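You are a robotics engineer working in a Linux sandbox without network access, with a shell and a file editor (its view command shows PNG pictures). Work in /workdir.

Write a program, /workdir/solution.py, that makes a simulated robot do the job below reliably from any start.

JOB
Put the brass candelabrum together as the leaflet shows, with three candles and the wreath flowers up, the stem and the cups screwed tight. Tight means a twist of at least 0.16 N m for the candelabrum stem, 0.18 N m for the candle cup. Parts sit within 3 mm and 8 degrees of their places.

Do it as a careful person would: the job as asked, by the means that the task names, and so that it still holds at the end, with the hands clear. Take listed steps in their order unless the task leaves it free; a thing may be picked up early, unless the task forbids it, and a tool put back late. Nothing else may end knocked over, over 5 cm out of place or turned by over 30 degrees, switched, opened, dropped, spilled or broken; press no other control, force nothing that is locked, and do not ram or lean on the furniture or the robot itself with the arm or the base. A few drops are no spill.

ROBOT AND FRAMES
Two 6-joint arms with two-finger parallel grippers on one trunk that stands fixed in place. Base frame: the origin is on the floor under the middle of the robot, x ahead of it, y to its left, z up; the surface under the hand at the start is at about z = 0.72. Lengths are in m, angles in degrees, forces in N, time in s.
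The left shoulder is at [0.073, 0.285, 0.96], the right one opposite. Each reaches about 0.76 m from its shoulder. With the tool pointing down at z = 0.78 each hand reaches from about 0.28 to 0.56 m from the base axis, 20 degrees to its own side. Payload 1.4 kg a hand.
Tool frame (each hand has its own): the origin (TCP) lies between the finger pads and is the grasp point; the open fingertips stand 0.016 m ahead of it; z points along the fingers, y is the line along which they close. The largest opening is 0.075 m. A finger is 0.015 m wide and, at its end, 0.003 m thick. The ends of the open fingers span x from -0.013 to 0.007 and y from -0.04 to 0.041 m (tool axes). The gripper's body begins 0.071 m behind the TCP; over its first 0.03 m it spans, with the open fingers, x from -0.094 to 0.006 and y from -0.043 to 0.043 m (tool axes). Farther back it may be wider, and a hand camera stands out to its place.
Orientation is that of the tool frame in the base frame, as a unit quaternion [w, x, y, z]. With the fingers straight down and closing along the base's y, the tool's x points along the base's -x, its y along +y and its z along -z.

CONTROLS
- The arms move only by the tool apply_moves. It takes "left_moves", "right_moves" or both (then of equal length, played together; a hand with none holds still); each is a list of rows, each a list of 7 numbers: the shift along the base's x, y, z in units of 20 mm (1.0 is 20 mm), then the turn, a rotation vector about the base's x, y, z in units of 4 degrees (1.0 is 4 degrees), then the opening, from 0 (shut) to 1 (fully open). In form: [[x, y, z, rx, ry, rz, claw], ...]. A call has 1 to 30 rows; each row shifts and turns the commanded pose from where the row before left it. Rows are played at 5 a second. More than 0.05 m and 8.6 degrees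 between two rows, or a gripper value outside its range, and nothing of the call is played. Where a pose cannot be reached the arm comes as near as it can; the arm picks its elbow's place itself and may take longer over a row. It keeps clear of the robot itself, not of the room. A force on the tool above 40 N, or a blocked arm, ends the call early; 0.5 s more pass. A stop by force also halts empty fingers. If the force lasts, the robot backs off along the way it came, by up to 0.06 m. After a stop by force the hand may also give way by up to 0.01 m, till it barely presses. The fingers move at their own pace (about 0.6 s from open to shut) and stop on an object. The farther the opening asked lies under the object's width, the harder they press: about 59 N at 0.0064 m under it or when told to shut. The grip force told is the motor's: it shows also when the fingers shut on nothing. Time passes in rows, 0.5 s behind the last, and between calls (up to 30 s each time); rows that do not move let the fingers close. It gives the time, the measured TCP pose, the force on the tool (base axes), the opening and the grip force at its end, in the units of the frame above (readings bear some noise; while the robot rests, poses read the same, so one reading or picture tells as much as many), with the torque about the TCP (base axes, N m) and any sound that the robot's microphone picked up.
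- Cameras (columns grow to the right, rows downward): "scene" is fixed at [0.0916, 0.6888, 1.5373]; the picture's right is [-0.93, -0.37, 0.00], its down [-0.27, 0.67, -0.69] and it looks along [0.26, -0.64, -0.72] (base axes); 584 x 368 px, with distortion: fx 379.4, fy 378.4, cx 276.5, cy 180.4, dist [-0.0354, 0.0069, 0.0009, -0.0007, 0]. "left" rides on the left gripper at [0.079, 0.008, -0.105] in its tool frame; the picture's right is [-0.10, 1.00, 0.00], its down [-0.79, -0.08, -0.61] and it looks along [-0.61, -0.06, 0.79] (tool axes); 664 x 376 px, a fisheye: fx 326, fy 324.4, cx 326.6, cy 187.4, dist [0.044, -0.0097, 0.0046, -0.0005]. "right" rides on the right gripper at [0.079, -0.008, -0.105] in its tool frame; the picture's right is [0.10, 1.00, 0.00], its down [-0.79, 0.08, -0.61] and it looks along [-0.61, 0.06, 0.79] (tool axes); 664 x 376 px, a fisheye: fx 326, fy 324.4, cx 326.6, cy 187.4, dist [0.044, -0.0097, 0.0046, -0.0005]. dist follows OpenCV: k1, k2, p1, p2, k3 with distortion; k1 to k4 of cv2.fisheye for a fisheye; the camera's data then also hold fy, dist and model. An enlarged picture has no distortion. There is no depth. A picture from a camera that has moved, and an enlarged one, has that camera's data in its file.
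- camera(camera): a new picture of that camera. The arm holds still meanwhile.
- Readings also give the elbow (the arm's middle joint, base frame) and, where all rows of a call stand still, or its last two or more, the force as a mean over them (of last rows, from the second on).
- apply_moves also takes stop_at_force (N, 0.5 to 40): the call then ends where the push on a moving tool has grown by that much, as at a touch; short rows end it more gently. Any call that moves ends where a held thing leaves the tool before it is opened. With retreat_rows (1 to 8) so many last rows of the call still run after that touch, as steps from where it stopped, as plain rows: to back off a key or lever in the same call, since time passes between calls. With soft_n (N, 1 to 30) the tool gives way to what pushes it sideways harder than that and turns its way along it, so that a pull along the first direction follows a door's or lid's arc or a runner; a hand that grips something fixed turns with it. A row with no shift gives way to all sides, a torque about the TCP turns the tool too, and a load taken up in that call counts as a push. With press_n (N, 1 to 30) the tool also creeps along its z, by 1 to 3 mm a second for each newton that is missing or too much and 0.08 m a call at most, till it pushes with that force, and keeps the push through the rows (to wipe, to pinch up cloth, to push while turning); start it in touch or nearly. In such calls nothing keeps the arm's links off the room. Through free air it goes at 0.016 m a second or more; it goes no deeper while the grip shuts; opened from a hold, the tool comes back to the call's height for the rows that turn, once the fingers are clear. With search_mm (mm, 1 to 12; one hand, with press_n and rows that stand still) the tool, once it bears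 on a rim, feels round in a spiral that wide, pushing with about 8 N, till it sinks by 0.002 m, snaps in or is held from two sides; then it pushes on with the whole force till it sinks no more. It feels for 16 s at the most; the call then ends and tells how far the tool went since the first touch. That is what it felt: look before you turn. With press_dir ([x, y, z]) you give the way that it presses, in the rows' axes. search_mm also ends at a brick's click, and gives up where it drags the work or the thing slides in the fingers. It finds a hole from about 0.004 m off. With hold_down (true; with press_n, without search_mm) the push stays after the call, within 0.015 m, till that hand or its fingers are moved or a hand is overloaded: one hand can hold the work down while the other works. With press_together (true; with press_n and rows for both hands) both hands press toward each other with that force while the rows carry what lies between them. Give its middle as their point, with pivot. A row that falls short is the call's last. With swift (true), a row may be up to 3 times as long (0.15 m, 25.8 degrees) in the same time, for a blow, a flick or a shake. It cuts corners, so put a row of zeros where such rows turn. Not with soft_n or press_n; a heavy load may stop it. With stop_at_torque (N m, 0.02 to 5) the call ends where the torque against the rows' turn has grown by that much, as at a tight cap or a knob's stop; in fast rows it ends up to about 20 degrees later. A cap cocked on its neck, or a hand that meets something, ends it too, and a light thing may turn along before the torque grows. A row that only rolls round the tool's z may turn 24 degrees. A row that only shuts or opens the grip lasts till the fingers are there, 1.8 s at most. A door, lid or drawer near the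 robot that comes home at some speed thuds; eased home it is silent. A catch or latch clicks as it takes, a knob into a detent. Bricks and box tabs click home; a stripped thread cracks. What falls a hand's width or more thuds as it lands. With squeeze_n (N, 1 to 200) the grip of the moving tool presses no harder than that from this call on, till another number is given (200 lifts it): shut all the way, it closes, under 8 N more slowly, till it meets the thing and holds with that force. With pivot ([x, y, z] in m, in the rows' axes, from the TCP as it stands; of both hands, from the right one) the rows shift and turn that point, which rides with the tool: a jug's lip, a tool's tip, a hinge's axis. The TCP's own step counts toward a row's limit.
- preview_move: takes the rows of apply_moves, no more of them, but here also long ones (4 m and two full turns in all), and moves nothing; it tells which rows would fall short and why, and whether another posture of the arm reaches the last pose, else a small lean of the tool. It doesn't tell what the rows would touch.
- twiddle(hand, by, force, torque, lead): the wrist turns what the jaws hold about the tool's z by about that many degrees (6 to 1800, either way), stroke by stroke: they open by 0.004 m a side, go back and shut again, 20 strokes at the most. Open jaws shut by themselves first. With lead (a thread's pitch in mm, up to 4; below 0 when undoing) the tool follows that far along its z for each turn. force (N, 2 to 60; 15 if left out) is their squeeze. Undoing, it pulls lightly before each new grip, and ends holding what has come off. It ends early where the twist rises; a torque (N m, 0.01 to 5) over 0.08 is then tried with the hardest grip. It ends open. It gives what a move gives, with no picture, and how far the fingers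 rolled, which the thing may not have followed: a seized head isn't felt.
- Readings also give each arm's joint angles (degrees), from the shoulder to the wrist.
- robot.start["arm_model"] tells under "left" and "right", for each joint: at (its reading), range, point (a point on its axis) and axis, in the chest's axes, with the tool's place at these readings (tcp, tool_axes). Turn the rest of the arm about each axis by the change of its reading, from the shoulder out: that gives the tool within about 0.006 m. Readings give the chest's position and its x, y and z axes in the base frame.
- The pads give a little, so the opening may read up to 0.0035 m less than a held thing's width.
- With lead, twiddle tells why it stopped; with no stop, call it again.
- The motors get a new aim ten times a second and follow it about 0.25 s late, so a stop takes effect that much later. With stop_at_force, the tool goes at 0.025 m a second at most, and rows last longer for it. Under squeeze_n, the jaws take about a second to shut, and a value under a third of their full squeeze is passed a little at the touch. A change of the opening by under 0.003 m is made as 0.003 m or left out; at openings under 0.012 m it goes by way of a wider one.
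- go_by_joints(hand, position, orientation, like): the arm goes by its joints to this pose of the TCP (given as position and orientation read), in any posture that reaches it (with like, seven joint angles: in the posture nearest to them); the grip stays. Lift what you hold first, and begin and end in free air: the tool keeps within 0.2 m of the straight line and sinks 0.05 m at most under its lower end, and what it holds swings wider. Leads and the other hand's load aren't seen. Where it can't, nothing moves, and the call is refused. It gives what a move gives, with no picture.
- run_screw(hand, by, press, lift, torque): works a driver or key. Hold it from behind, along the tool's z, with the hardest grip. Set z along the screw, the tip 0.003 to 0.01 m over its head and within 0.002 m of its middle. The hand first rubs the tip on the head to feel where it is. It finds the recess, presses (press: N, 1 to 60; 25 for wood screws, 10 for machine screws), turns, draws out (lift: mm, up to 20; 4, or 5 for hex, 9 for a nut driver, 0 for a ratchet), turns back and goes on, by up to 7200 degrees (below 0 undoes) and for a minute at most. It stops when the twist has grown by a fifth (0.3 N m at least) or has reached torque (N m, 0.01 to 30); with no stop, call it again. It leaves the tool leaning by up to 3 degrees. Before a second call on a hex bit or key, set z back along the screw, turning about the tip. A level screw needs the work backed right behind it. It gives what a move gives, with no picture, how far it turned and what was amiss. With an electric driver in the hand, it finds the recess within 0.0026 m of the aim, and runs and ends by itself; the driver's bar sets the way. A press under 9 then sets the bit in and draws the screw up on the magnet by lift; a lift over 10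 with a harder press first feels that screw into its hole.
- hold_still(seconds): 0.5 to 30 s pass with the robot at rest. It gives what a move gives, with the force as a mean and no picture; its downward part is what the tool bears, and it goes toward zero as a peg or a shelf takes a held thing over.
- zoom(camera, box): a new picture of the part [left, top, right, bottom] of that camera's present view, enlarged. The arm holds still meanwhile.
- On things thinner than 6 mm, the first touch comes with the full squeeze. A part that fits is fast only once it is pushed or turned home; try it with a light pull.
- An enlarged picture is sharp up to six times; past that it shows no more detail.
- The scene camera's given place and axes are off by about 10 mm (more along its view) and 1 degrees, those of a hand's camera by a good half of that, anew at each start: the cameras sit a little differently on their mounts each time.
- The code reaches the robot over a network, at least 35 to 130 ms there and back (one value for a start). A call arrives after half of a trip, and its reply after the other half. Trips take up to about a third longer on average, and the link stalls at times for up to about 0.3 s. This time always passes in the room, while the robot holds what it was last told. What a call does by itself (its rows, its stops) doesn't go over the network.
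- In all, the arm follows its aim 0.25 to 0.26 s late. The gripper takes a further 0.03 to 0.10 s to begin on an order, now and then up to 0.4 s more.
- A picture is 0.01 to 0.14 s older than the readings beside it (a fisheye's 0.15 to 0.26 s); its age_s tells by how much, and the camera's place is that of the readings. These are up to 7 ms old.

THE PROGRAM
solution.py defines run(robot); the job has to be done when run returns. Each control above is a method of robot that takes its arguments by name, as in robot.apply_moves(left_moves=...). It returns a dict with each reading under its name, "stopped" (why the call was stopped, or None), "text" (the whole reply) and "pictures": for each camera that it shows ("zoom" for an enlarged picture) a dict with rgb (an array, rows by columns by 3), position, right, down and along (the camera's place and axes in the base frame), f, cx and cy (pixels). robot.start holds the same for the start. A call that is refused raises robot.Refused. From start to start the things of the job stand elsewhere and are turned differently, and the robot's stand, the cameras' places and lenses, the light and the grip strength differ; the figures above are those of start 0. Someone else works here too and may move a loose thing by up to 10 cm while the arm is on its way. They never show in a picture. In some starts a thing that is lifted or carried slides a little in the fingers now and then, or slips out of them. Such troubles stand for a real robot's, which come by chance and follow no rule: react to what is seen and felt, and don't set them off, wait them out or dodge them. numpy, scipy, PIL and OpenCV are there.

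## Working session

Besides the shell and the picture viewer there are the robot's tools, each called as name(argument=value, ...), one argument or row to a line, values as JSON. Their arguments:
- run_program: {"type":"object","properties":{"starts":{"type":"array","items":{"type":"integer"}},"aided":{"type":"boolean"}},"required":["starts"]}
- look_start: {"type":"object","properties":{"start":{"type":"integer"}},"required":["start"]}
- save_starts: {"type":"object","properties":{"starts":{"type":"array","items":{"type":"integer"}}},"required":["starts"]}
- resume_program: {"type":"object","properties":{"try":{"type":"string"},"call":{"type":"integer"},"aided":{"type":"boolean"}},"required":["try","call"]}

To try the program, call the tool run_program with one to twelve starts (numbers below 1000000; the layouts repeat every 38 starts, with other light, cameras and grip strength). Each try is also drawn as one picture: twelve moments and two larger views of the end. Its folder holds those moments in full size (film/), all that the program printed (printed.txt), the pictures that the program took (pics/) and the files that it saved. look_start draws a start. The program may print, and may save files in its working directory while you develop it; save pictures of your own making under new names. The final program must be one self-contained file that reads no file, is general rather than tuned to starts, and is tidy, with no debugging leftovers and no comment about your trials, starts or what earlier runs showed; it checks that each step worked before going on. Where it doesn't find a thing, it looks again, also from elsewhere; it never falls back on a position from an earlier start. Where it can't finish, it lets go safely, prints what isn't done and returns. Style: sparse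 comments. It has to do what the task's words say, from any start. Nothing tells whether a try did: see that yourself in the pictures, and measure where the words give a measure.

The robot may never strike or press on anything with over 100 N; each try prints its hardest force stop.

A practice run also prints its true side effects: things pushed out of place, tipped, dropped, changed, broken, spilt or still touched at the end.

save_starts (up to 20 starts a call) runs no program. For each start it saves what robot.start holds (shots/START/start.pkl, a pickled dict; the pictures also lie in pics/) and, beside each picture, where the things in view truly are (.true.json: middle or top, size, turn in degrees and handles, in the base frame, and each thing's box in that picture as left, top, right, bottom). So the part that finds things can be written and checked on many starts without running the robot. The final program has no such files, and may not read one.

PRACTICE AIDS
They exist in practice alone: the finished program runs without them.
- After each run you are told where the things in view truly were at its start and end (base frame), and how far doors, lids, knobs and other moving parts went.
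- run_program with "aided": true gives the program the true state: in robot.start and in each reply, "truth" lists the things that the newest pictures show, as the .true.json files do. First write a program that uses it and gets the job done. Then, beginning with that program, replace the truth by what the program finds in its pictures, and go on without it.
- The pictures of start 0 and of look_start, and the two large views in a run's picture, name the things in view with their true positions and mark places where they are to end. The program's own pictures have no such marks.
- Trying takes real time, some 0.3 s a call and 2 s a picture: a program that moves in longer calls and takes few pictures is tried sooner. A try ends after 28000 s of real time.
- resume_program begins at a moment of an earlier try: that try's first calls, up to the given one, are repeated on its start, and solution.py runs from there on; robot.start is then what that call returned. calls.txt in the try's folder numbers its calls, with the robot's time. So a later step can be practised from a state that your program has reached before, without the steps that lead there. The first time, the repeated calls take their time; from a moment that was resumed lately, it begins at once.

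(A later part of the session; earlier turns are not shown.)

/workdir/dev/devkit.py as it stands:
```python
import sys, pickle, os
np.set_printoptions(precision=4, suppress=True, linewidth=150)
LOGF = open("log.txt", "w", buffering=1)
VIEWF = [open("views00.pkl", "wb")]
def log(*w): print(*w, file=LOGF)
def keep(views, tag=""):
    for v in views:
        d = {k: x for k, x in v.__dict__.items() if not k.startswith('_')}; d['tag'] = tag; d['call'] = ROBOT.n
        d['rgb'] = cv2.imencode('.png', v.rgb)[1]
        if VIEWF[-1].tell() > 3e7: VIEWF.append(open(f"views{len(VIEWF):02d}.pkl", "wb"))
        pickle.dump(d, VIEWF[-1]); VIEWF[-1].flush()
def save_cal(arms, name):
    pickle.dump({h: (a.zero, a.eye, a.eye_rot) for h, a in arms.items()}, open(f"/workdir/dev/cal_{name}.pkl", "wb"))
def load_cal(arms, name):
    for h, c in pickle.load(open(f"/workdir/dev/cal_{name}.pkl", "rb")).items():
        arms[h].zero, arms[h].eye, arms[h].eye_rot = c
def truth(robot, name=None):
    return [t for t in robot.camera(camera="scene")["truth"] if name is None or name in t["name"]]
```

```bash
cd /workdir && sed -n 420,710p src/g_job.py
```

```text
        around = self.solids(self.arms[0], [part], PARK)
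        plans = []
        for way, far in itertools.product(heading(YAWS[::2]), (0.03, 0.055, 0.085)):
            moved = Part(part.kind, part.p + way * far, part.rot)
            free = distance(outline + np.linspace(0, far, 8)[:, None, None] * way, around).min(1)
            if free.min() < min(free[0], 0) - 0.002 or self.inward(moved.middle).min() < 0.04:
                continue
            short = Part(part.kind, part.p + way * far * 0.6, part.rot)
            after = sum(min(self.grip_plan(end, solids_of(end), [part]).cost, 8) for end in (moved, short)) / 2 - 60 * free[-1]
            touch = np.c_[(part.middle + way * (((outline - part.middle) @ way).min() - 0.006) - rot @ [0.002, 0, 0.01])[:, :2], height]
            for arm in self.arms:
                cost = rate(arm, touch + way * far, rot, self.solids(arm, [part], PARK), skin, rise=0, most=2000)
                cost = rate(arm, touch + way * far / 2, rot, self.solids(arm, [part], PARK), skin, cost, rise=0, most=2000)
                cost = rate(arm, touch - way * RUN_IN, rot, self.solids(arm, other=PARK), skin, cost, rise=0.02)
                k = cost.argmin()
                plans.append(Plan(after + cost[k] / 2, arm, part, part.within(touch[k], rot[k]), rot[k], moved))
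        return min((plan for plan in plans if plan.cost < np.inf), key=lambda plan: plan.cost, default=None)

    def fetch(self, kind, stud):
        """Picks up a loose part of a kind; returns the arm that holds it."""
        for attempt in range(8):
            goals = self.goals(kind, stud)
            loose = [part for part in self.loose(kind) if norm(part.p - self.place_of(kind, stud)) < 0.04] or self.loose(kind)
            if not loose:
                raise Lost(f"no loose {kind} is to be seen")
            plans = [(plan.cost, True, plan) for part in loose if (plan := self.plan(part, *goals))]
            if kind != "cross" and (not plans or attempt == 0 and min(cost for cost, *_ in plans) > 2.5):
                plans += [(plan.cost + 0.5, False, plan) for part in loose if (plan := self.restage(part, *goals))]
            plans = plans or [(plan.cost, False, plan) for part in loose if (plan := self.grip_plan(part)).cost < np.inf]
            if not plans:
                plan = next(filter(None, map(self.push_plan, loose)), None)
                if plan is None:
                    raise Trouble(f"neither hand can bring a {kind} to its place")
                log("push", kind, plan.arm.hand, plan.part.middle, plan.goal.middle, np.round(plan.rot[:, 2], 2))
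                self.push(plan)
                self.look_again()
                continue
            _, direct, plan = min(plans, key=lambda choice: choice[0])
            log("plan" if direct else "restage", kind, stud, [round(plan[0], 2) for plan in plans], plan.arm.hand, plan.goal and (plan.goal.p, plan.goal.axis))
            if self.pick(plan):
                if direct:
                    return plan.arm
                if plan.goal is None:
                    return self.hand_over(plan.arm)
                self.set_down(plan.arm, plan.goal)
        raise Trouble(f"the {kind} could not be picked up")

    # -- fitting together

    def carry(self, arm, p, **options):
        """Moves the held part, upright, in a straight line."""
        arm.move(*tool_for(arm.hold, p, upright(arm.part.rot)), **options)

    def lay_wreath(self, arm):
        """Centres the held wreath just above the foot."""
        wreath = arm.part
        self.locate(arm, wreath, 0)
        for attempt in range(16):
            aim = self.place_of("wreath") + Z * SHORT["wreath"]
            self.carry(arm, aim, step=0.004, rest=1)
            if norm((wreath.p - aim)[:2]) < 0.0007 + 5e-5 * attempt and abs(wreath.p[2] - aim[2]) < 0.0025:
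                self.measure(arm, wreath, 0)
                log("  wreath", attempt, (wreath.p - self.place_of("wreath")) * 1e3)
                if norm((wreath.p - self.place_of("wreath"))[:2]) < 0.0012:
                    return

    def insert(self, arm, kind, stud):
        """Lowers the held part onto its stud or into its cup again and again; returns whether it went in."""
        part, bias = arm.part, np.zeros(3)
        rocks = kind == "pan" and stud != 0

        def offset():
            seen = np.trace(self.measure(arm, part, stud, doubt=0.4)) < 0.003 ** 2
            return part.p - self.mouth(kind, stud) if seen else np.zeros(3)

        for attempt in range(24):
            if attempt % 6 == 0:
                views = self.locate(arm, part, stud, 0.0012 if kind == "candle" else 0.0006)
                if kind == "cup":
                    self.confirm(arm, "pan", stud, views)
            elif rocks:
                offset()
            aim = self.mouth(kind, stud) - bias
            level = self.cross.p[2] + 0.007 if rocks else aim[2]
            self.carry(arm, aim + Z * 0.003, step=0.003, rest=1)
            self.carry(arm, np.r_[aim[:2], level - (0.0095 if rocks else 0.006)], step=0.0015, rest=1, free=False)
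            off = offset()
            log("  peck", np.round(bias[:2] * 1e3, 1), np.round(off * 1e3, 1), arm.force)
            bias[:2] += np.clip(off[:2], -0.003, 0.003) / min(attempt + 3, 5)
            for _ in range(3):
                if off[2] > -0.0022 or norm(off[:2]) > 0.006:
                    break
                self.carry(arm, np.r_[part.p[:2], level - SLIDE[kind]], step=0.002, rest=1, free=False, push=-2 * Z * (kind != "pan"))
                off = offset()
                log("  down", np.round(off * 1e3, 1), arm.force)
                if off[2] < -max(0.3 * SLIDE[kind], 0.0025) and norm(off[:2]) < 0.005:
                    return True
            self.carry(arm, np.r_[part.p[:2], max(aim[2], level) + 0.007], step=0.004, rest=1)
        return False

    def stroke_for(self, kind, stud, gap):
        """The arm and the lean of its hand that turn a part farthest at a time, and both ends of the stroke."""
        p = np.tile(self.place_of(kind, stud) + Z * KNOBS[kind][0], (72, 1))
        skin = hand_skin(gap) + [0, 0, 0, 0.003]
        choices = []
        for arm, lean in itertools.product(self.arms, np.array([0, 10, 20]) * DEG):
            yaws = np.arange(-180, 180, 5) * DEG - arm.side * arm.chain.solve(p[0], downward(0))[0][0]
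            solids = self.solids(arm, [self.mounted[kind, stud]], PARK)
            runs, count = ndimage.label(np.isfinite(rate(arm, p, downward(yaws, lean), solids, skin, rise=0.03)))
            for span in (yaws[runs == k + 1] for k in range(count)):
                trim = max(np.ptp(span) - 190 * DEG, 0) / 2
                if np.ptp(span) > 44 * DEG:
                    choices.append((np.ptp(span) - 1.8 * trim - 4 * lean, arm, lean, span[-1] - trim, span[0] + trim))
        if not choices:
            raise Trouble(f"neither hand can turn the {kind}")
        return max(choices, key=lambda choice: choice[0])[1:]

    def screw(self, kind, stud):
        """Runs a part down its thread with a light grip, then turns it against its stop till it gives no more."""
        key = kind, stud
        height, width = KNOBS[kind]
        gap = width + 0.014
        arm, lean, first, last = self.stroke_for(kind, stud, gap)
        log("screw", kind, stud, arm.hand, round(first / DEG), round(last / DEG), round(lean / DEG))

        def knob():
            return self.place_of(kind, stud) + Z * (height + max(SHORT[kind] - self.turned[key] / (2 * np.pi) * PITCH, 0))

        def roll(start, end, step, press=0.0, **options):
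            yaws = np.linspace(start, end, int(abs(end - start) / step) + 2)[1:]
            stopped = arm.follow(arm.solve(np.tile(knob(), (len(yaws), 1)), downward(yaws, lean))[0], push=-press * Z, **options)
            middle = (start + end) / 2
            return stopped, middle + wrap(np.arctan2(-arm.rot[1, 0], -arm.rot[0, 0]) - middle)

        def clasp(force):
            arm.grip(0, force)
            arm.wait(2)
            if abs(arm.gap - width) > 0.004:
                del self.mounted[key], self.turned[key]
                raise Lost(f"the {kind} is not on its stud")

        self.park(arm.other)
        arm.grip(gap)
        self.travel(arm, arm.solve(knob() + Z * 0.03, downward(first, lean))[0], rest=2)
        arm.move(knob(), downward(first, lean), step=0.012, rest=1)
        press, twist = (2, 0.28) if stud else (14, 0.36)
        firm, yaw = 0, first
        while firm < (1 if self.turned[key] > RUN_UP else 3):
            if self.turned[key] > 8 * 2 * np.pi:
                del self.mounted[key], self.turned[key]
                raise Trouble(f"the {kind} turns without getting tight")
            clasp(20)
            stopped, end = roll(yaw, last, 7 * DEG, free=False, stop_at_torque=0.1)
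            self.turned[key], yaw = self.turned[key] + yaw - end, end
            log("  stroke", bool(stopped), round(self.turned[key] / DEG), arm.gap, arm.torque, arm.force, np.round((arm.p - knob()) * 1e3, 1))
            for _ in range(4 if stopped else 0):
                if yaw - last < 17 * DEG:
                    arm.grip(gap)
                    _, yaw = roll(yaw, min(first, last + 70 * DEG), 7 * DEG)
                clasp(50)
                roll(yaw, yaw - 0.4 * DEG, 0.12 * DEG, press, free=False)
                before = arm.p
                stopped, end = roll(yaw - 0.4 * DEG, yaw - 15 * DEG, DEG, press, free=False, stop_at_torque=twist)
                gain, yaw = yaw - end, end
                self.turned[key] += gain
                dragged = bool(stud) and norm((arm.p - before)[:2]) > 0.005
                log("  tighten", bool(stopped), round(gain / DEG, 1), arm.gap, arm.torque, arm.force, np.round((arm.p - before) * 1e3, 1))
                if not stopped:
                    arm.follow(arm.q, free=False)
                if dragged or gain < 5 * DEG:
                    firm += 3 if dragged else 1
                    break
            arm.grip(gap)
            if firm < (1 if self.turned[key] > RUN_UP else 3):
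                _, yaw = roll(yaw, first, 7 * DEG)
        self.withdraw(arm)

    def put_on(self, kind, stud):
        """Brings a part to its seat and lets it go; returns whether it sits."""
        arm = next((arm for arm in self.arms if arm.part), None) or self.fetch(kind, stud)
        part, goals = arm.part, self.goals(kind, stud)
        self.park(arm.other)
        self.bring(arm, self.goal_for(arm, *goals), goals[-1])
        self.carry(arm, self.mouth(kind, stud) + Z * (0 if kind == "wreath" else 0.01), step=0.012, rest=1)
        if kind in ("pan", "cup"):
            arm.grip(0, 60)
        if kind == "wreath":
            self.lay_wreath(arm)
        elif not self.insert(arm, kind, stud):
            self.put_aside(arm)
            raise Trouble(f"the {kind} does not go on")
        self.let_go(arm)
        part.p, part.rot = np.r_[part.p[:2], self.place_of(kind, stud)[2]], upright(part.rot)
        if kind not in KNOBS and not self.sits(arm, part, stud):
            return False
        self.mounted[kind, stud] = part
        self.stand(self.site.p, self.site.rot)
        return True

    def install(self, kind, stud):
        if kind == "foot":
            self.set_foot()
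            self.site = Part(kind, self.foot.p)
            return
        if kind in ("stem", "cross") and (kind, stud) not in self.mounted and not any(arm.part for arm in self.arms):
            self.make_room()
        if (kind, stud) not in self.mounted and not any(self.put_on(kind, stud) for _ in range(5)):
            raise Trouble(f"the {kind} does not come to sit in its place")
        if kind in KNOBS:
            self.screw(kind, stud)

    # -- the whole

    def inspect(self):
        for stud in (1, -1, 0):
            self.confirm(self.viewer(self.mounted["candle", stud], stud), "candle", stud)

    def recover(self):
        """Gets both hands clear after a setback."""
        for arm in self.arms:
            arm.resync()
            with contextlib.suppress(Lost):
                arm.wait()
            if not arm.part and not arm.opening:
                arm.grip(arm.gap + 0.014)
            if clearance(arm, arm.q, self.solids(arm), hand_skin(arm.gap, arm.hold)) < 0.015:
                self.withdraw(arm)

    def advance(self):
        """Does the next step; returns whether the candelabrum is finished and checked."""
        if self.table is None:
            self.explore()
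            self.stale = len(self.parts) < len(STEPS)
        for arm in self.arms:
            if arm.part and (arm.part.kind != self.step[0] or self.setbacks > 1):
                self.put_aside(arm)
        if self.stale:
            self.look_again()
        self.stale, step = False, self.step
        if self.foot is None:
            raise Lost("the foot is not to be seen")
        if step is None:
            self.inspect()
            return True
        self.install(*step)
        self.done.add(step)
        log("== done", step)
        return False

    def work(self):
        """Goes through the steps; after a setback the hands get clear and look anew."""
        for _ in range(len(STEPS) + 20):
            try:
                if self.setbacks:
                    self.recover()
                if self.advance():
                    return
                self.setbacks = 0
            except Exception as trouble:
                log("!! setback", self.step, trouble)
                self.stale, self.setbacks = True, self.setbacks + 1
                if self.setbacks > 4:
                    raise Trouble(trouble) from trouble
        raise Trouble("there were too many setbacks")

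    def finish(self):
        """Puts back what is still held and takes the hands clear."""
            self.recover()
        for arm in self.arms:
                if arm.part:
                    self.put_aside(arm)
                self.park(arm)


def run(robot):
    job = Job(robot)
    try:
        job.work()
    except Trouble as trouble:
        print(f"Stopped: {trouble}.")
    job.finish()
    left = [kind for kind, stud in STEPS if (kind, stud) not in job.done]
    print("Not done: " + ", ".join(left) + "." if left else "The candelabrum is put together.")
```

```bash
cd /workdir && cat src/d_plan.py; cat dev/t57.py; cat dev/t61.py
```

```text
# ---------------------------------------------------------------- keeping clear

Solid = collections.namedtuple("Solid", "centre rot half round")


def box(centre, half, rot=np.eye(3)):
    return Solid(np.array(centre, float), rot, np.array(half, float), False)


def drum(a, b, radius):
    return Solid((a + b) / 2, swing(Z, (b - a) * np.sign((b - a)[2] + 1e-9)), np.array([radius, radius, norm(b - a) / 2]), True)


BULK = {
    "foot": [(62, 0, 6), (34, 6, 12), (28, 12, 15), (22, 15, 18), (16, 18, 24), (4, 24, 36)],
    "stem": [(14.5, 0, 50), (13, 50, 75), (4, 75, 104)],
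    "cup": [(11, 0, 9), (15, 9, 36)],
    "pan": [(26.7, 0, 11)],
    "candle": [(11, 0, 113), (2, 113, 123)],
    "wreath": [(60, 0, 21)],
    "cross": [(13, 0, 20)],
}
FRAME = [box((0, 0, 0.84), (0.165, 0.432, 0.055)), drum(np.array([-0.04, 0, 0.89]), np.array([-0.04, 0, 1.7]), 0.05)]


def solids_of(part):
    solids = [drum(part.at(a * MM), part.at(b * MM), r * MM) for r, a, b in BULK[part.kind]]
    if part.kind == "wreath":
        solids = [drum(p, p + 0.021 * part.axis, 0.016) for p in ring(part.p, part.axis, 0.046, 14)]
    if part.kind == "cross":
        bends = np.array([(12, 11), (30, 10), (42, -34), (88, -37), (88, -19), (88, -4), (88, 8)]) * MM
        for branch in (part.p + bends * [s, 1] @ part.rot[:, ::2].T for s in (1, -1)):
            solids += [drum(a, b, r * MM) for a, b, r in zip(branch, branch[1:], (7, 7, 7, 7, 12, 4))]
    return solids


def distance(points, solids, cap=0.03):
    """From each point to the nearest solid, up to the cap."""
    flat = points.reshape(-1, 3)
    out = np.full(len(flat), cap)
    columns = np.ascontiguousarray(flat.T, np.float32)
    low, high = columns.min(1), columns.max(1)
    for s in solids:
        reach = np.abs(s.rot) @ s.half + cap
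        if (s.centre - reach > high).any() or (s.centre + reach < low).any():
            continue
        near = np.flatnonzero(np.abs(columns[1] - np.float32(s.centre[1])) < reach[1])
        for k in (0, 2):
            near = near[np.abs(columns[k, near] - s.centre[k]) < reach[k]]
        d = np.abs((flat[near] - s.centre) @ s.rot)
        d = np.c_[np.hypot(d[:, 0], d[:, 1]), d[:, 2]] - s.half[1:] if s.round else d - s.half
        out[near] = np.minimum(out[near], norm(np.maximum(d, 0)) + np.minimum(d.max(1), 0))
    return out.reshape(points.shape[:-1])


def finger_skin():
    depth, back, thick = np.array([(-70, -95, 26), (-52, -95, 22), (-47, -66, 19), (-38, -47, 16), (-15, -25, 7), (0, -14, 5), (15, -4, 3)]).T
    points = []
    for z in (15, 7, -1, -10, -20, -30, -39, -47, -52, -68):
        x0 = np.interp(z, depth, back)
        xs = np.linspace(x0, 8, int((8 - x0) / (8 - z / 6)) + 2)
        points += [(x, y, z, 1 + (15 - z) / 20) for x in xs for y in (0, np.interp(z, depth, thick))]
    return np.array(points) * MM


def palm_skin():
    points = [*CAMERA_BODY, *CAMERA_BODY[::2] * [1, 0, 1]]
    for piece in PALM:
        low, high = piece.min(0), piece.max(0)
        grid = np.array(list(itertools.product(*[np.linspace(a, b, int((b - a) / 0.03) + 2) for a, b in zip(low, high)])))
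        points += list(grid[(np.isclose(grid, low) | np.isclose(grid, high)).any(1)])
    return np.c_[points, np.full(len(points), 0.006)]


FINGER_SKIN, PALM_SKIN = finger_skin(), palm_skin()


def hand_skin(gap, held=None):
    """Points on the hand, and on a part given in the tool's frame, each with the room it needs."""
    finger = FINGER_SKIN + [0, gap / 2, 0, 0]
    skin = [finger, finger * [1, -1, 1, 1], PALM_SKIN]
    if held is not None:
        points = np.vstack([np.linspace(*np.split(piece, 2), 9).reshape(-1, 3) for piece in held.pieces()])
        points = points[np.unique(np.round(points / 0.012), axis=0, return_index=True)[1]]
        skin.append(np.c_[points, np.zeros(len(points))])
    return np.vstack(skin)


def links(arm, q):
    """Middle points along the arm's links, and their radii."""
    p, rot, points, axes = arm.chain.frames(q)
    wrist = p - rot @ [0.044, 0, 0.1663]
    fore = points[..., 3, :] - points[..., 2, :]
    knee = points[..., 2, :] + 0.2 * fore + 0.05 * unit(np.cross(fore, axes[..., 2, :]))
    motor = wrist + 0.06 * unit(points[..., 4, :] - wrist)
    return np.stack([points[..., 1, :], points[..., 2, :], knee, points[..., 3, :], wrist, motor], -2), [0.05, 0.07, 0.085, 0.085, 0.05]


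def arm_solids(arm, q=None, grown=0.008):
    q = arm.q if q is None else q
    p, rot = arm.chain.pose(q)
    joints, radii = links(arm, q)
    solids = [drum(a - r * 0.7 * unit(b - a), b + r * 0.7 * unit(b - a), r + grown) for a, b, r in zip(joints, joints[1:], radii)]
    for piece in finger_pieces(arm.gap) + PALM + [CAMERA_BODY]:
        solids.append(box(p + rot @ (piece.min(0) + piece.max(0)) / 2, np.ptp(piece, axis=0) / 2 + grown, rot))
    return solids


def clearance(arm, q, solids, skin, table=True):
    """How much room each posture leaves between the arm and the solids; the fingertips may ignore the table."""
    q = np.asarray(q)

    def spread(posture):
        p, rot = arm.chain.pose(posture)
        return p[..., None, :] + skin[:, :3] @ np.swapaxes(rot, -1, -2)

    points = spread(q)
    room = np.minimum(distance(points, solids), points[..., 2] - TABLE + (0 if table else skin[:, 3] < 0.0025))
    if points[..., 0].min() < 0.22:
        room = np.minimum(room, distance(spread(q - arm.zero), FRAME))
    joints, _ = links(arm, q)
    beads = np.concatenate([np.linspace(joints[..., i, :], joints[..., j, :], n, axis=-2) for i, j, n in [(1, 1, 1), (2, 3, 7), (3, 4, 3), (3, 5, 3)]], -2)
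    return np.minimum((room - skin[:, 3]).min(-1), np.minimum(distance(beads, [*solids, *FRAME], 0.08), beads[..., 2] - TABLE).min(-1) - 0.05)


def strain(q, room):
    """How awkward postures are."""
    return 0.3 * norm((q - EASY) * [0.5, 0.5, 0.7, 0.5, 0.9, 0.6]) + np.clip(1 - room / (14 * DEG), 0, 2) ** 2


EASY = np.array([15, 25, 95, 55, 90, 0]) * DEG


def route(arm, goal, solids, skin, room=0.018):
    """Waypoints to a posture that keep clear of the solids, or None."""
    rng = np.random.default_rng(int(room / MM))
    ends = np.array([arm.q, goal])
    least = np.minimum(clearance(arm, ends, solids, skin) - 0.002, room)
    p, rot = arm.chain.pose(ends)
    shifts = np.r_[[Z * h for h in (0.04, 0.09, 0.16, 0.24)], rng.normal([-0.04, 0, 0.1], 0.06, (16, 3)), ring(Z * 0.015, Z, 0.06, 6)]
    backs = -rot[:, None, :, 2] * [(0.05, 0.05, 0.05), (0.12, 0.12, 0.12), (0.1, 0.1, 0.02)]
    places = p[:, None] + np.concatenate([[shifts, shifts], backs], 1)
    lifted, reach = arm.solve(places, np.broadcast_to(rot[:, None], places.shape + (3,)))
    between = ends[0] + rng.random((40, 1)) * (ends[1] - ends[0]) + rng.normal([0, -0.35, -0.1, 0, 0, 0], 0.3, (40, 6))
    beside = ends.repeat(16, 0) + rng.normal([0, -0.08, 0, 0, 0, 0], 0.12, (32, 6))
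    spare = np.vstack([lifted[reach > 2 * DEG], np.clip([*between, *beside], LOW + 5 * DEG, HIGH - 5 * DEG), PARK])
    nodes = np.vstack([ends, spare[clearance(arm, spare, solids, skin) > room]])
    at = arm.chain.pose(nodes)[0]
    cost = norm(at[:, None] - at) + 0.1 * norm(nodes[:, None] - nodes) + 0.05
    checked = set()
    for _ in range(300):
        length, before = sparse.csgraph.dijkstra(np.where(np.isinf(cost), 0, cost), indices=0, return_predecessors=True)
        if np.isinf(length[1]):
            break
        chain = [1]
        while chain[-1]:
            chain.append(before[chain[-1]])
        for i, j in set(zip(chain, chain[1:])) - checked:
            path = np.linspace(nodes[i], nodes[j], int(cost[i, j] / 0.018) + 2)
            away = norm(arm.chain.pose(path)[0][:, None] - p)
            if (clearance(arm, path, solids, skin) < np.minimum((least + 14 * room * away).min(1), room)).any():
                cost[i, j] = cost[j, i] = np.inf
                break
            checked.add((i, j))
        else:
            return nodes[chain[-2::-1]]
    return route(arm, goal, solids, skin, room / 2) if room > 0.006 else None


def viewpoints(arm, target, solids, skin, elevations, rng, n=6000):
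    """Postures from which the hand's camera sees the target, with the directions it looks in."""
    bearing, elevation, away = rng.uniform(-np.pi, np.pi, n), rng.uniform(*elevations, n) * DEG, rng.uniform(0.17, 0.38, n)
    along = heading(bearing) * np.cos(elevation)[:, None] - Z * np.sin(elevation)[:, None]
    own = unit(np.c_[rng.uniform(-0.3, 0.3, n), rng.uniform(-0.38, -0.24, n), np.ones(n)])
    rot = turn(along * rng.uniform(-np.pi, np.pi, (n, 1))) @ swing(own, along) @ arm.eye_rot.T
    q, room = arm.solve(target - along * away[:, None] - rot @ arm.eye, rot)
    cost = strain(q, room) + 4 * away
    k = np.flatnonzero(room > 3 * DEG)
    if len(k):
        k = k[clearance(arm, q[k], solids, skin) > 0.016]
    return q[k], along[k], cost[k]


def in_sight(eyes, points, solids):
    """The share of the points that each eye sees past the solids."""
    toward = eyes[:, None] - points
    beads = points[:, None] + toward[:, :, None] * np.linspace(0.05, 0.9, 24)[:, None] ** 1.3
    return (distance(beads, solids, 0.004).min(-1) > 0.001).mean(1)


def rate(arm, p, rot, solids, skin, extra=0.0, rise=0.04, most=240):
    """The cost of each tool pose that is to be reached from above: infinite where it can't be."""
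    q, room = arm.solve(p + np.linspace(0, rise, int(rise / 0.045) + 2)[:, None, None] * Z, rot)
    room = room.min(0)
    first = np.where(room > 2 * DEG, strain(q[0], room) + extra, np.inf)
    order = np.argsort(first)[:np.isfinite(first).sum()]
    cost = np.full(len(p), np.inf)
    for start in range(0, len(order), most):
        k = order[start:start + most]
        k = k[clearance(arm, q[0, k], solids, skin) > -0.0045]
        if len(k):
            free = np.minimum(clearance(arm, q[0, k], solids, skin, table=False), clearance(arm, q[1:, k], solids, skin).min(0))
            cost[k] = np.where(free > -0.0045, first[k] + 0.7 * np.maximum(1 - free / 0.007, 0) ** 2 - 700 * np.minimum(free, 0), np.inf)
        if (cost < first[order[start]] + 1).sum() > most / 12:
            break
    return cost
# offline fetch planning at a state
import sys;ARGS=sys.argv[1:];sys.argv=['']
__name__='x';exec(open('dev/pv.py').read())
import time
class Stop(Exception): pass
for a in ARGS:
    r,n=a.split(':');j=states(r,[int(n)])[int(n)];j.setbacks=0
    def pick(plan): print('   hold',plan.hold.p,plan.hold.axis,'tool z',plan.rot[:,2]);raise Stop
    j.pick=pick;t=time.time()
    try: j.fetch(*j.step)
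    except (Stop,Trouble) as e: print(a,e,round(time.time()-t),'s')
# where can a stray part be gripped?  usage: kind RUN:n ...
import sys;ARGS_=sys.argv[1:];sys.argv=['']
exec(open('dev/top.py').read())
import time
log=lambda *a:None
kind=ARGS_[0];ims=[]
for a in ARGS_[1:]:
    r,n=a.split(':');j=states(r,[int(n)])[int(n)];rng=np.random.default_rng(0)
    upgrade(j,r)
    for arm in j.arms: arm.motor=PARK.copy();arm.part=arm.hold=None
    j.parts=[p for p in j.parts if p not in j.loose(kind)]
    flat=kind!='pan';h=POSES[kind,flat][0];im=top(j,a,900);res={0:[],1:[]};t=time.time()
    solids=j.solids(j.arms[0])
    for k in [*range(0,18,4),*range(18,90)]:
        yaw=k*np.pi/9+np.pi/2 if k<18 else rng.uniform(0,7)
        part=Part(kind,np.zeros(3),lying(yaw) if flat else np.eye(3))
        c=j.foot.p+heading(np.array(k*np.pi/9))*{'cup':.075,'pan':.088,'candle':.072}[kind] if k<18 else j.table.p+j.table.rot@rng.uniform([.015,.015,0],[.47,.6,0])
        part.p=np.r_[c[:2]-part.middle[:2],TABLE+h]
        if k>=18 and distance(np.vstack([np.linspace(*np.split(q,2),5).reshape(-1,3) for q in part.pieces()]),solids).min()<0: continue
        j.parts.append(part);cost=j.grip_plan(part).cost;ok=int(cost<np.inf)
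        if not ok and hasattr(j,'push_plan') and j.push_plan(part): ok=2
        j.parts.pop();res[k>=18].append(ok)
        for q in part.pieces(): cv2.fillConvexPoly(im,cv2.convexHull(np.int32(np.c_[.65-q[:,1],.72-q[:,0]]*900)),[(255,0,255),(0,170,0),(0,0,255)][ok])
    print(a,{k:np.bincount(v,minlength=3) for k,v in res.items()},round(time.time()-t));ims.append(im[:,350:])
show(ims,2,700)
```

```bash
cd /workdir && cat src/a_arm.py
```

```text
"""Assembles the brass candelabrum: stem, wreath, cross arm, drip pans, cups, candles."""
import collections
import contextlib
import itertools

import cv2
import numpy as np
from scipy import linalg, ndimage, optimize, sparse
from scipy.spatial import ConvexHull
from scipy.spatial.transform import Rotation

TABLE = 0.72
X, Y, Z = np.eye(3)
MM = 0.001
DEG = np.pi / 180


class Trouble(Exception):
    """A step did not work."""


class Lost(Trouble):
    """A part is not where it was thought to be."""


def log(*words):
    print(*words)


def keep(views, tag):
    pass


def unit(v):
    v = np.asarray(v, float)
    return v / (np.linalg.norm(v, axis=-1, keepdims=True) + 1e-12)


def norm(v):
    return np.linalg.norm(v, axis=-1)


def skew(v):
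    m = np.zeros(np.shape(v) + (3,))
    m[..., 2, 1], m[..., 0, 2], m[..., 1, 0] = np.moveaxis(v, -1, 0)
    return m - np.swapaxes(m, -1, -2)


def turn(v):
    v = np.asarray(v, float)
    a = norm(v)[..., None, None] + 1e-12
    k = skew(v) / a
    return np.eye(3) + np.sin(a) * k + (1 - np.cos(a)) * (k @ k)


def turn_of(m):
    return Rotation.from_matrix(m).as_rotvec()


def angle(a, b):
    return np.arccos(np.clip((unit(a) * unit(b)).sum(-1), -1, 1))


def swing(a, b):
    """The shortest turn that takes direction a to b."""
    return turn(unit(np.cross(a, b)) * angle(a, b)[..., None])


def wrap(a):
    return (a + np.pi) % (2 * np.pi) - np.pi


def heading(a):
    return np.stack([np.cos(a), np.sin(a), 0 * a], -1)


def downward(yaw, pitch=0.0, roll=0.0):
    """Fingers down with the camera facing along yaw; pitch leans the fingertips that way."""
    yaw, pitch, roll = (np.asarray(a, float)[..., None] for a in (yaw, pitch, roll))
    return turn(Z * yaw) @ turn(-Y * pitch) @ turn(X * roll) @ np.diag([-1.0, 1.0, -1.0])


# ---------------------------------------------------------------- arms

LOW = np.array([-100, -70, 28, -87, 10, -117]) * DEG
HIGH = np.array([100, 110, 165, 87, 170, 117]) * DEG
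LINK_MASS = np.array([1.4, 1.0, 0.45, 0.4, 0.7])
FLEX = np.array([0.0, 0.057, 0.0, 0.34, 0.47, 0.0]) * DEG
PLAY = np.array([0.14, 0.035, 0.03, 0.02, 0.05, 0.035]) * DEG
DROOP = np.array([0.0, 0.0, 0.0, 0.12, 0.055, 0.03]) * DEG
STIFFNESS = np.array([80, 80, 80, 10, 10, 10])
SAG = np.array([0.0, 0.015, 0.015, 0.0, 0.2, 0.0]) * DEG
LAG = np.array([0.25, 0.15, 0.0, 0.32, 0.36, 0.36]) * DEG
LAG_PER_LOAD = np.array([0.0, 0.072, 0.094, 0.12, 0.35, 0.0]) * DEG
SCATTER = 0.2 * DEG
OPENING = 0.075
MASSES = {"foot": (0.85, 0.006), "stem": (0.275, 0.04), "wreath": (0.02, 0.01), "cross": (0.25, -0.01), "pan": (0.04, 0.003),
          "cup": (0.07, 0.014), "candle": (0.04, 0.05)}
MOUNTS = {"left": ([0.07945, 0.00727, -0.10703], [-0.49623, -0.54761, 1.60189]),
          "right": ([0.0799, -0.00825, -0.10427], [-0.53334, -0.48399, 1.41573])}


class Chain:
    """Kinematics of one arm; all methods take stacks of postures."""

    def __init__(self, side):
        s = self.side = side
        self.points = np.array([[0.06, 0.3 * s, 0.96], [0.08, 0.3 * s, 0.96], [0.08, 0.3 * s, 1.224],
                                [0.02, 0.3 * s, 1.469], [-0.0195, 0.3 * s, 1.543], [0.02, 0.2647 * s, 1.543]])
        self.axes = np.array([-s * Z, Y, Y, Y, -s * X, Y])
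        self.tcp = np.array([0.064, 0.1337 * s, 1.543])
        self.tool = np.array([X, s * Z, -s * Y]).T

    def frames(self, q):
        q = np.asarray(q, float)
        steps = turn(self.axes * q[..., None])
        rot, at = np.eye(3), np.broadcast_to(self.points[0], q.shape[:-1] + (3,))
        points, axes = [], []
        for i, link in enumerate(np.diff(np.vstack([self.points, self.tcp]), axis=0)):
            rot = rot @ steps[..., i, :, :]
            points.append(at)
            axes.append(rot @ self.axes[i])
            at = at + rot @ link
        return at, rot @ self.tool, np.stack(points, -2), np.stack(axes, -2)

    def pose(self, q):
        return self.frames(q)[:2]

    def jacobian(self, q, point=None):
        p, _, points, axes = self.frames(q)
        p = p if point is None else point
        return np.swapaxes(np.concatenate([np.cross(axes, p[..., None, :] - points), axes], -1), -1, -2)

    def solve(self, p, rot):
        """Joint angles for tool poses, and how far they stay from the joints' limits (below 0: out of reach)."""
        s = self.side
        wrist = p - rot @ [0.044, 0, 0.1663] - self.points[0]
        bearing = np.arctan2(wrist[..., 1], wrist[..., 0])
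        m = turn(-Z * bearing[..., None]) @ rot @ self.tool.T
        pitch = np.arctan2(-s * m[..., 0, 1], -s * m[..., 2, 1])
        r = np.hypot(wrist[..., 0], wrist[..., 1]) - 0.02 - 0.074 * np.sin(pitch)
        z = wrist[..., 2] - 0.074 * np.cos(pitch)
        upper, fore, crook = 0.264, np.hypot(0.06, 0.245), np.arctan2(0.06, 0.245)
        elbow = np.arccos(np.clip((r * r + z * z - upper ** 2 - fore ** 2) / (2 * upper * fore), -1, 1))
        shoulder = np.arctan2(r, z) - np.arctan2(fore * np.sin(elbow), upper + fore * np.cos(elbow))
        q = np.stack([-s * bearing, shoulder, elbow + crook, wrap(pitch - shoulder - elbow - crook),
                      np.arccos(np.clip(m[..., 1, 1], -1, 1)), np.arctan2(-s * m[..., 1, 0], s * m[..., 1, 2])], -1)
        return q, np.minimum(q - LOW, HIGH - q).min(-1)

    def torque(self, q, point, force):
        """The joint torques from a force at a point given in the tool's frame."""
        p, rot, points, axes = self.frames(q)
        return (axes * np.cross((p + rot @ point)[..., None, :] - points, force)).sum(-1)

    def weight(self, q):
        """The joint torques from the arm's own weight."""
        p, rot, points, axes = self.frames(q)
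        centres = [(points[..., k, :] + points[..., k + 1, :]) / 2 for k in (1, 2, 3)] + [points[..., 5, :], p + rot @ [-0.03, 0, -0.09]]
        return sum((axes * np.cross(centre[..., None, :] - points, -9.81 * mass * Z)).sum(-1) * (np.arange(6) < k + 2)
                   for k, (centre, mass) in enumerate(zip(centres, LINK_MASS)))


def bend(torque):
    """How far the links give beyond the motors."""
    return FLEX * torque + DROOP * np.tanh(torque / 0.05)


class Arm:
    """One arm. Poses are true ones: the readings corrected by the calibration."""

    def __init__(self, robot, hand):
        self.robot, self.hand = robot, hand
        self.side = 1 if hand == "left" else -1
        self.chain = Chain(self.side)
        self.zero = np.zeros(6)
        self.eye, self.eye_rot = np.array(MOUNTS[hand][0]), turn(MOUNTS[hand][1])
        self.lens = robot.start["pictures"].get(hand) or robot.camera(camera=hand)["pictures"][hand]
        self.other = None
        self.part = self.hold = self.clamp = self.origin = None
        self.push = np.zeros(3)
        self.opening = OPENING
        self.play = np.zeros(6)
        self.motor = None
        self.read(robot.start)
        self.resync()

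    def read(self, reply):
        def get(name):
            return np.array(reply[f"{self.hand}_{name}"], float)

        q = np.delete(get("joint angles"), 2) * DEG
        p, rot = self.chain.pose(q)
        told = Rotation.from_quat(np.roll(get("orientation"), -1)).as_matrix()
        weight = np.array([1e4] * 3 + [1.7e3] * 3)
        rows = np.vstack([self.chain.jacobian(q) * weight[:, None], 2e3 * np.eye(6)])
        miss = np.r_[get("position") - p, turn_of(told @ rot.T)] * weight
        q = q + np.linalg.lstsq(rows, np.r_[miss, np.zeros(6)], rcond=None)[0]
        if self.motor is not None:
            self.play = np.clip(self.play - (q - self.motor), -PLAY, PLAY)
        self.motor = q
        self.slack = bend(self.chain.weight(q) + self.burden(q)) + self.play
        self.gap, self.force, self.torque = float(get("finger_gap")), get("contact_force"), get("torque")
        self.grip_force = float(get("grasp_force"))
        self.reply = reply
        if self.part:
            self.part.place(self.hold, *self.pose)

    def burden(self, q):
        """The joint torques from the held part's weight and from what the hand pushes on."""
        if self.hold is None:
            return self.chain.torque(q, np.zeros(3), -self.push)
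        mass, height = MASSES[self.hold.kind]
        return self.chain.torque(q, self.hold.at(height), -9.81 * mass * Z) + self.chain.torque(q, self.hold.p, -self.push)

    @property
    def q(self):
        return self.motor + self.zero + self.slack

    @property
    def pose(self):
        return self.chain.pose(self.q)

    @property
    def p(self):
        return self.pose[0]

    @property
    def rot(self):
        return self.pose[1]

    def rows(self, aims):
        p, rot = self.chain.pose(np.vstack([self.aim, aims]))
        steps = np.c_[np.diff(p, axis=0) / 0.02, turn_of(rot[1:] @ np.swapaxes(rot[:-1], 1, 2)) / (4 * DEG)]
        return [[*step, self.opening / OPENING] for step in steps.tolist()]

    def send(self, rows, **options):
        reply = self.robot.apply_moves(**{f"{self.hand}_moves": rows}, **options)
        self.read(reply)
        part = self.part
        if part and ("left the tool" in str(reply["stopped"]) or self.gap < self.clamp.width * 0.45):
            self.part = self.hold = None
            self.resync()
            raise Lost(f"the {part.kind} slipped out")
        return reply["stopped"]

    def resync(self):
        self.aim, self.doubt = self.motor.copy(), np.full(6, SCATTER ** 2)

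    def follow(self, path, rest=0, free=True, push=(0, 0, 0), **options):
        """Plays true postures, leading each joint by what its friction, its load and a push at the end take.

        After a move in free air the belief about the commanded posture is corrected by where the joints landed.
        """
        path = np.atleast_2d(path)
        before, self.push = self.burden(path), np.array(push, float)
        burden = before + (self.burden(path) - before) * np.linspace(0, 1, len(path) + 1)[1:, None]
        torque = self.chain.weight(path) + burden
        goals = path - self.zero - bend(torque)
        gives, lags = burden / STIFFNESS + SAG * (torque - burden), LAG + LAG_PER_LOAD * np.abs(torque)
        aims, at, play, way = [], self.motor, self.play, np.zeros(6)
        for goal, give, lag in zip(goals, gives, lags):
            step = goal - (at + play)
            moves = np.abs(step) > np.where(step * way > 0, 0, 0.1 * DEG)
            way = np.where(moves, np.sign(step), way)
            play = np.where(moves, -way * PLAY, play)
            at = np.where(moves, goal - play, at)
            aims.append(at - give + way * lag)
        moved = np.abs(at - self.motor) > 2 * SCATTER
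        aims = self.spread(aims + aims[-1:] * rest)
        for i in range(0, len(aims), 30):
            stopped = self.send(self.rows(aims[i:i + 30]), **options)
            self.aim, self.doubt = aims[i:i + 30][-1], self.doubt + (0.07 * DEG) ** 2
            if stopped:
                self.resync()
                return stopped
        if free:
            miss = self.motor - at
            self.doubt = np.maximum(self.doubt, miss ** 2 / 2 - 2 * SCATTER ** 2)
            gain = (moved | (np.abs(miss) > 2 * SCATTER)) * self.doubt / (self.doubt + SCATTER ** 2)
            self.aim, self.doubt = self.aim + gain * miss, self.doubt * (1 - gain)
        return None

    def spread(self, aims):
        """Splits steps that are too long for one row."""
        out, last = [], self.aim
        for aim in aims:
            (p0, p1), (r0, r1) = self.chain.pose(np.array([last, aim]))
            n = int(max(norm(p1 - p0) / 0.042, norm(turn_of(r1 @ r0.T)) / (7.5 * DEG))) + 1
            out += list(np.linspace(last, aim, n + 1)[1:])
            last = aim
        return np.array(out)

    def solve(self, p, rot):
        q, room = self.chain.solve(p, rot)
        return q, np.minimum(room, np.minimum(q - self.zero - LOW, HIGH + self.zero - q).min(-1))

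    def line(self, p, rot, step=0.02, start=None):
        """Postures along a straight line to a pose, or None if the arm can't follow it."""
        p0, r0 = self.chain.pose(self.q if start is None else start)
        spin = turn_of(rot @ r0.T)
        n = int(max(norm(p - p0) / step, norm(spin) / (step * 4))) + 1
        t = np.arange(1, n + 1)[:, None] / n
        path, room = self.solve(p0 + t * (p - p0), turn(t * spin) @ r0)
        return path if room.min() > -DEG else None

    def move(self, p, rot=None, step=0.02, **options):
        path = self.line(np.asarray(p, float), self.rot if rot is None else rot, step)
        if path is None:
            raise Trouble(f"the {self.hand} hand cannot reach {np.round(p, 3)}")
        return self.follow(path, **options)

    def sweep(self, q, start=None, pace=1.0):
        """Postures along a straight line in joint space, easing in and out."""
        q0 = self.q if start is None else start
        p, rot = self.chain.pose(np.linspace(q0, q, 9))
        far = norm(np.diff(p, axis=0)).sum() / 0.035
        wide = norm(turn_of(rot[1:] @ np.swapaxes(rot[:-1], 1, 2))).sum() / (7 * DEG)
        n = int(max(far, wide) * 1.25 / pace) + 2
        t = np.arange(1, n + 1) / n
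        return q0 + np.outer(t - 0.4 * np.sin(2 * np.pi * t) / (2 * np.pi), q - q0)

    def grip(self, opening, force=None):
        self.opening = float(np.clip(opening, 0, OPENING))
        options = {} if force is None else {"squeeze_n": force}
        return self.send([[0] * 6 + [self.opening / OPENING]] * 2, **options)

    def wait(self, rows=2):
        return self.send([[0] * 6 + [self.opening / OPENING]] * rows)

    def camera(self):
        p, rot = self.pose
        return p + rot @ self.eye, rot @ self.eye_rot

    def look(self):
        return View(self.robot.camera(camera=self.hand)["pictures"][self.hand], self)

    def zoom(self, point, radius):
        """An enlarged picture of what lies within the radius of a point."""
        lens = View(self.lens, self)
        half = np.clip(radius / norm(point - lens.p) * lens.f[0], 56, lens.size[1] / 2 - 2)
        u, v = np.clip(lens.project(point), half, lens.size - half)
        box = [int(round(k)) for k in (u - half, v - half, u + half, v + half)]
        return View(self.robot.zoom(camera=self.hand, box=box)["pictures"]["zoom"], self)
```

```bash
cd /workdir && cat dev/top.py dev/pv.py dev/full.py dev/jkit.py dev/build.py; ls; ls runs 2>/dev/null | tail -8
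```

```text
# usage: top.py RUN_startS:n[,n] ... -> pics/s.png top view of the believed scene
import sys;ARGS=sys.argv[1:];sys.argv=['']
__name__='x';exec(open('dev/pv.py').read())
def top(j,txt='',S=700):
    im=np.full((int(.6*S),int(1.3*S),3),255,np.uint8)
    gx,gy=np.meshgrid(.72-np.arange(im.shape[0])/S,.65-np.arange(im.shape[1])/S,indexing='ij')
    for solids,col in((j.fixtures,(150,150,150)),(j.clutter,(255,80,80)),([s for p in j.parts for s in solids_of(p)],(220,160,0))):
        for h,w in((.25,.25),(.1,.45),(.04,.7),(.012,1),(.003,1)):
            m=distance(np.dstack([gx,gy,0*gx+TABLE+h]),solids)<0
            im[m]=np.array(col)*w+255*(1-w)
    for x in(.2,.3,.4,.5,.6): im[int((.72-x)*S),::4]=0
    for y in np.arange(-.6,.61,.1): im[::4,int((.65-y)*S)]=0
    return label(im,txt)
ims=[]
for a in ARGS:
    r,ns=a.split(':');ns=[int(n) for n in ns.split(',')]
    for n,j in states(r,ns).items(): ims.append(top(j,f'{r}:{n}'))
if ims: show(ims,2,800)
exec(open('/workdir/dev/lib.py').read())
import io
exec(open('/workdir/dev/jkit.py').read().split('def tell')[0])
def truths(r):
    out={}
    with open(rundir(r)+'/truth.pkl','rb') as f:
        while True:
            try: n,t=pickle.load(f);out[n]=t
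            except EOFError: return out
def rd(r): return f'/workdir/runs/{r}'
rundir=lambda r:glob.glob(f'/workdir/runs/{r}')[0] if 'start' in r else sorted(glob.glob(f'/workdir/runs/{r}*'))[-1]
def states(r,ns):
    out={}
    class U(pickle.Unpickler):
        def persistent_load(s,k): return {'robot':lambda:None,'none':lambda:None,'hidden':lambda:pickle.load(open(rundir(r)+'/hidden.pkl','rb')),'class':lambda:globals()[k[1]],'rgb':lambda:np.zeros(k[1],np.uint8),'shape':lambda:SHAPES[k[1]]}[k[0]]()
    with open(rundir(r)+'/states.pkl','rb') as f:
        while True:
            try: m,b=pickle.load(f)
            except EOFError: return out
            if ns is None or m in ns:
                job=Job.__new__(Job);job.__dict__.update(U(io.BytesIO(unz(b))).load());out[m]=job
def label(im,t): im=np.ascontiguousarray(im);cv2.putText(im,t,(5,28),0,im.shape[1]/700,(255,0,0),2);return im
def pic(r,n,j):
    import json
    C=[int(l.split()[0]) for l in open(rundir(r)+'/calls.txt') if l.split()[-1]=='zoom'];F=sorted(glob.glob(rundir(r)+'/pics/*_zoom.png'),key=lambda f:int(os.path.basename(f).split('_')[0]));assert len(C)==len(F),(len(C),len(F))
    f=F[C.index(n)];z=json.load(open(f[:-4]+'.json'));z['rgb']=cv2.imread(f)[...,::-1].copy()
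    a=min(j.arms,key=lambda a:norm(a.camera()[0]-z['position']));return View(z,a),a
if __name__=='__main__':
    ims=[]
    for a in sys.argv[2:]:
        r,ns=a.split(':');ns=[int(n) for n in ns.split(',')];V=views(r);S=states(r,ns)
        for n in ns:
            for v in [v for v in V if v.call==n]:
                j=S[n];parts=j.built()+[p for p in j.parts if p.kind==v.tag and norm((p.p-j.foot.p)[:2])<.13 and p.p[2]>TABLE+.003 and p not in j.mounted.values()]
                ims.append(label(overlay(v,parts) if sys.argv[1][-1]=='o' else v.rgb,f'{r[-2:]}:{n} {v.hand}'))
    c=int(sys.argv[1].rstrip('o'));show(ims,c,min(664,1800//c))
_advance=Job.advance
def advance(self):
    import traceback
    try: return _advance(self)
    except Trouble: raise
    except Exception: log(''.join(traceback.format_exc().splitlines(True)[-7:]));raise
Job.advance=advance
def main(robot):
    if globals().get('FROM'): job=thaw(FROM,CALL,robot);job.stale=globals().get('STALE',False)
    else: job=Job(robot);robot.job=job
    try: job.work()
    except Trouble as t: log('STOPPED',t)
    job.finish()
    log('LEFT',[s for s in STEPS if s not in job.done]);print('LEFT',[s for s in STEPS if s not in job.done])
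import io,time,zlib
def unz(b): return zlib.decompress(b) if b[0]==0x78 else b
class Counted:
    """wraps the robot; snapshots the job before each call"""
    def __init__(s,robot,n=0):
        s.r,s.n,s.start,s.Refused,s.job=robot,n,robot.start,robot.Refused,None
        s.f=open('states.pkl','wb');s.t=open('truth.pkl','wb');s.wall=[];s.last=time.time()
    def snap(s):
        if s.job is None: return
        pickle.dump((s.n,zlib.compress(freeze(s.job),1)),s.f);s.f.flush()
    def note(s,k,r):
        if 'truth' in r and k in('camera','zoom'): pickle.dump((s.n,[{a:t[a] for a in('name','centre','yaw','tilt')} for t in r['truth'] if t['foot_top_z'][0]>.6 and t['centre'][0]<.75 and abs(t['centre'][1])<.62]),s.t);s.t.flush()
    def __getattr__(s,k):
        def f(**a):
            t0=time.time();s.snap();t=time.time();r=getattr(s.r,k)(**a);s.n+=1;s.wall.append((k,len(a.get('left_moves') or a.get('right_moves') or []),time.time()-t,t0-s.last,r.get('time')));s.last=time.time();s.note(k,r);return r
        return f
def freeze(job):
    class P(pickle.Pickler):
        def persistent_id(s,o):
            if isinstance(o,Counted) or type(o).__name__=='Robot': return ('robot',)
            if isinstance(o,View): return ('none',)
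            if o is job.hidden and o is not None:
                if not os.path.exists('hidden.pkl'): pickle.dump(o,open('hidden.pkl','wb'))
                return ('hidden',)
            if isinstance(o,type) and o.__name__ in globals() and globals()[o.__name__] is o: return ('class',o.__name__)
            if isinstance(o,np.ndarray) and o.ndim==3 and o.dtype==np.uint8: return ('rgb',o.shape)
            if isinstance(o,list):
                for k,v in SHAPES.items():
                    if o is v: return ('shape',k)
    b=io.BytesIO();P(b).dump(job.__dict__);return b.getvalue()
def upgrade(job,run):
    if not hasattr(job,'table') and job.edge is not None:
        s=Scan.__new__(Scan);s.slices={0:np.dstack([np.float32(pickle.load(open('/workdir/dev/cloth.pkl','rb'))[run][0])]*4)};job.table=s.table()
        job.fixtures=[f for f in job.fixtures if f.half[0]<.19]+surroundings(job.table)
    return job
def thaw(run,n,robot,cls=None):
    import glob
    class U(pickle.Unpickler):
        def persistent_load(s,k): return {'robot':lambda:robot,'none':lambda:None,'hidden':lambda:pickle.load(open(f'/workdir/runs/{run}'+'/hidden.pkl','rb')),'class':lambda:globals()[k[1]],'rgb':lambda:np.zeros(k[1],np.uint8),'shape':lambda:SHAPES[k[1]]}[k[0]]()
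    with open(f'/workdir/runs/{run}'+'/states.pkl','rb') as f:
        while True:
            try: m,b=pickle.load(f)
            except EOFError: assert n is None;break
            if m==n: break
    job=(cls or Job).__new__(cls or Job);job.__dict__.update(U(io.BytesIO(unz(b))).load())
    if robot is not None: robot.job=job
    upgrade(job,run)
    if not hasattr(job,'site'):
        job.site=Part('foot',job.foot.p)
        if job.cross: job.cross.rot=job.foot.rot
        job.stand(job.site.p,job.site.rot)
    return job
def tell(job,names):
    seen={}
    for c in('left','right'):
        for t in job.arms[0].robot.camera(camera=c).get('truth',[]):
            if any(n in t['name'] for n in names) and norm(np.array(t['centre'][:2])-job.foot.p[:2])<.12: seen[t['name'],tuple(t['centre'])]=t
    for t in seen.values(): log('   TRUE',t['name'],t['centre'],'yaw',t['yaw'],'tilt',t['tilt'],t['foot_top_z'])
def run(robot):
    import traceback
    global ROBOT
    ROBOT=Counted(robot,globals().get('CALL',0))
    try: main(ROBOT)
    except Exception: log(''.join(traceback.format_exc().splitlines(True)[-9:]))
    ROBOT.snap();W=ROBOT.wall;pickle.dump(W,open('wall.pkl','wb'));log('wall',{k:(sum(w[0]==k for w in W),round(sum(w[2] for w in W if w[0]==k))) for k in{w[0] for w in W}},'rows',sum(w[1] for w in W),'compute',round(sum(w[3] for w in W)))
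_log=log
def log(*w): _log(f'[{ROBOT.n}]' if 'ROBOT' in globals() else '',*w)
import sys,glob
src=''.join(open(f).read() for f in sorted(glob.glob('/workdir/src/*.py')))
if len(sys.argv)>1:
    src+='\n\n'+open('/workdir/dev/devkit.py').read()
    for f in sys.argv[1:]:
        if f!='dev': src+='\n\n'+open(f).read()
open('/workdir/solution.py','w').write(src)
compile(src,'solution.py','exec')
dev
pics
runs
shots
solution.py
src
start0
067_start26
067_start27
068_start29
068_start30
068_start31
068_start32
068_start33
068_start35
```

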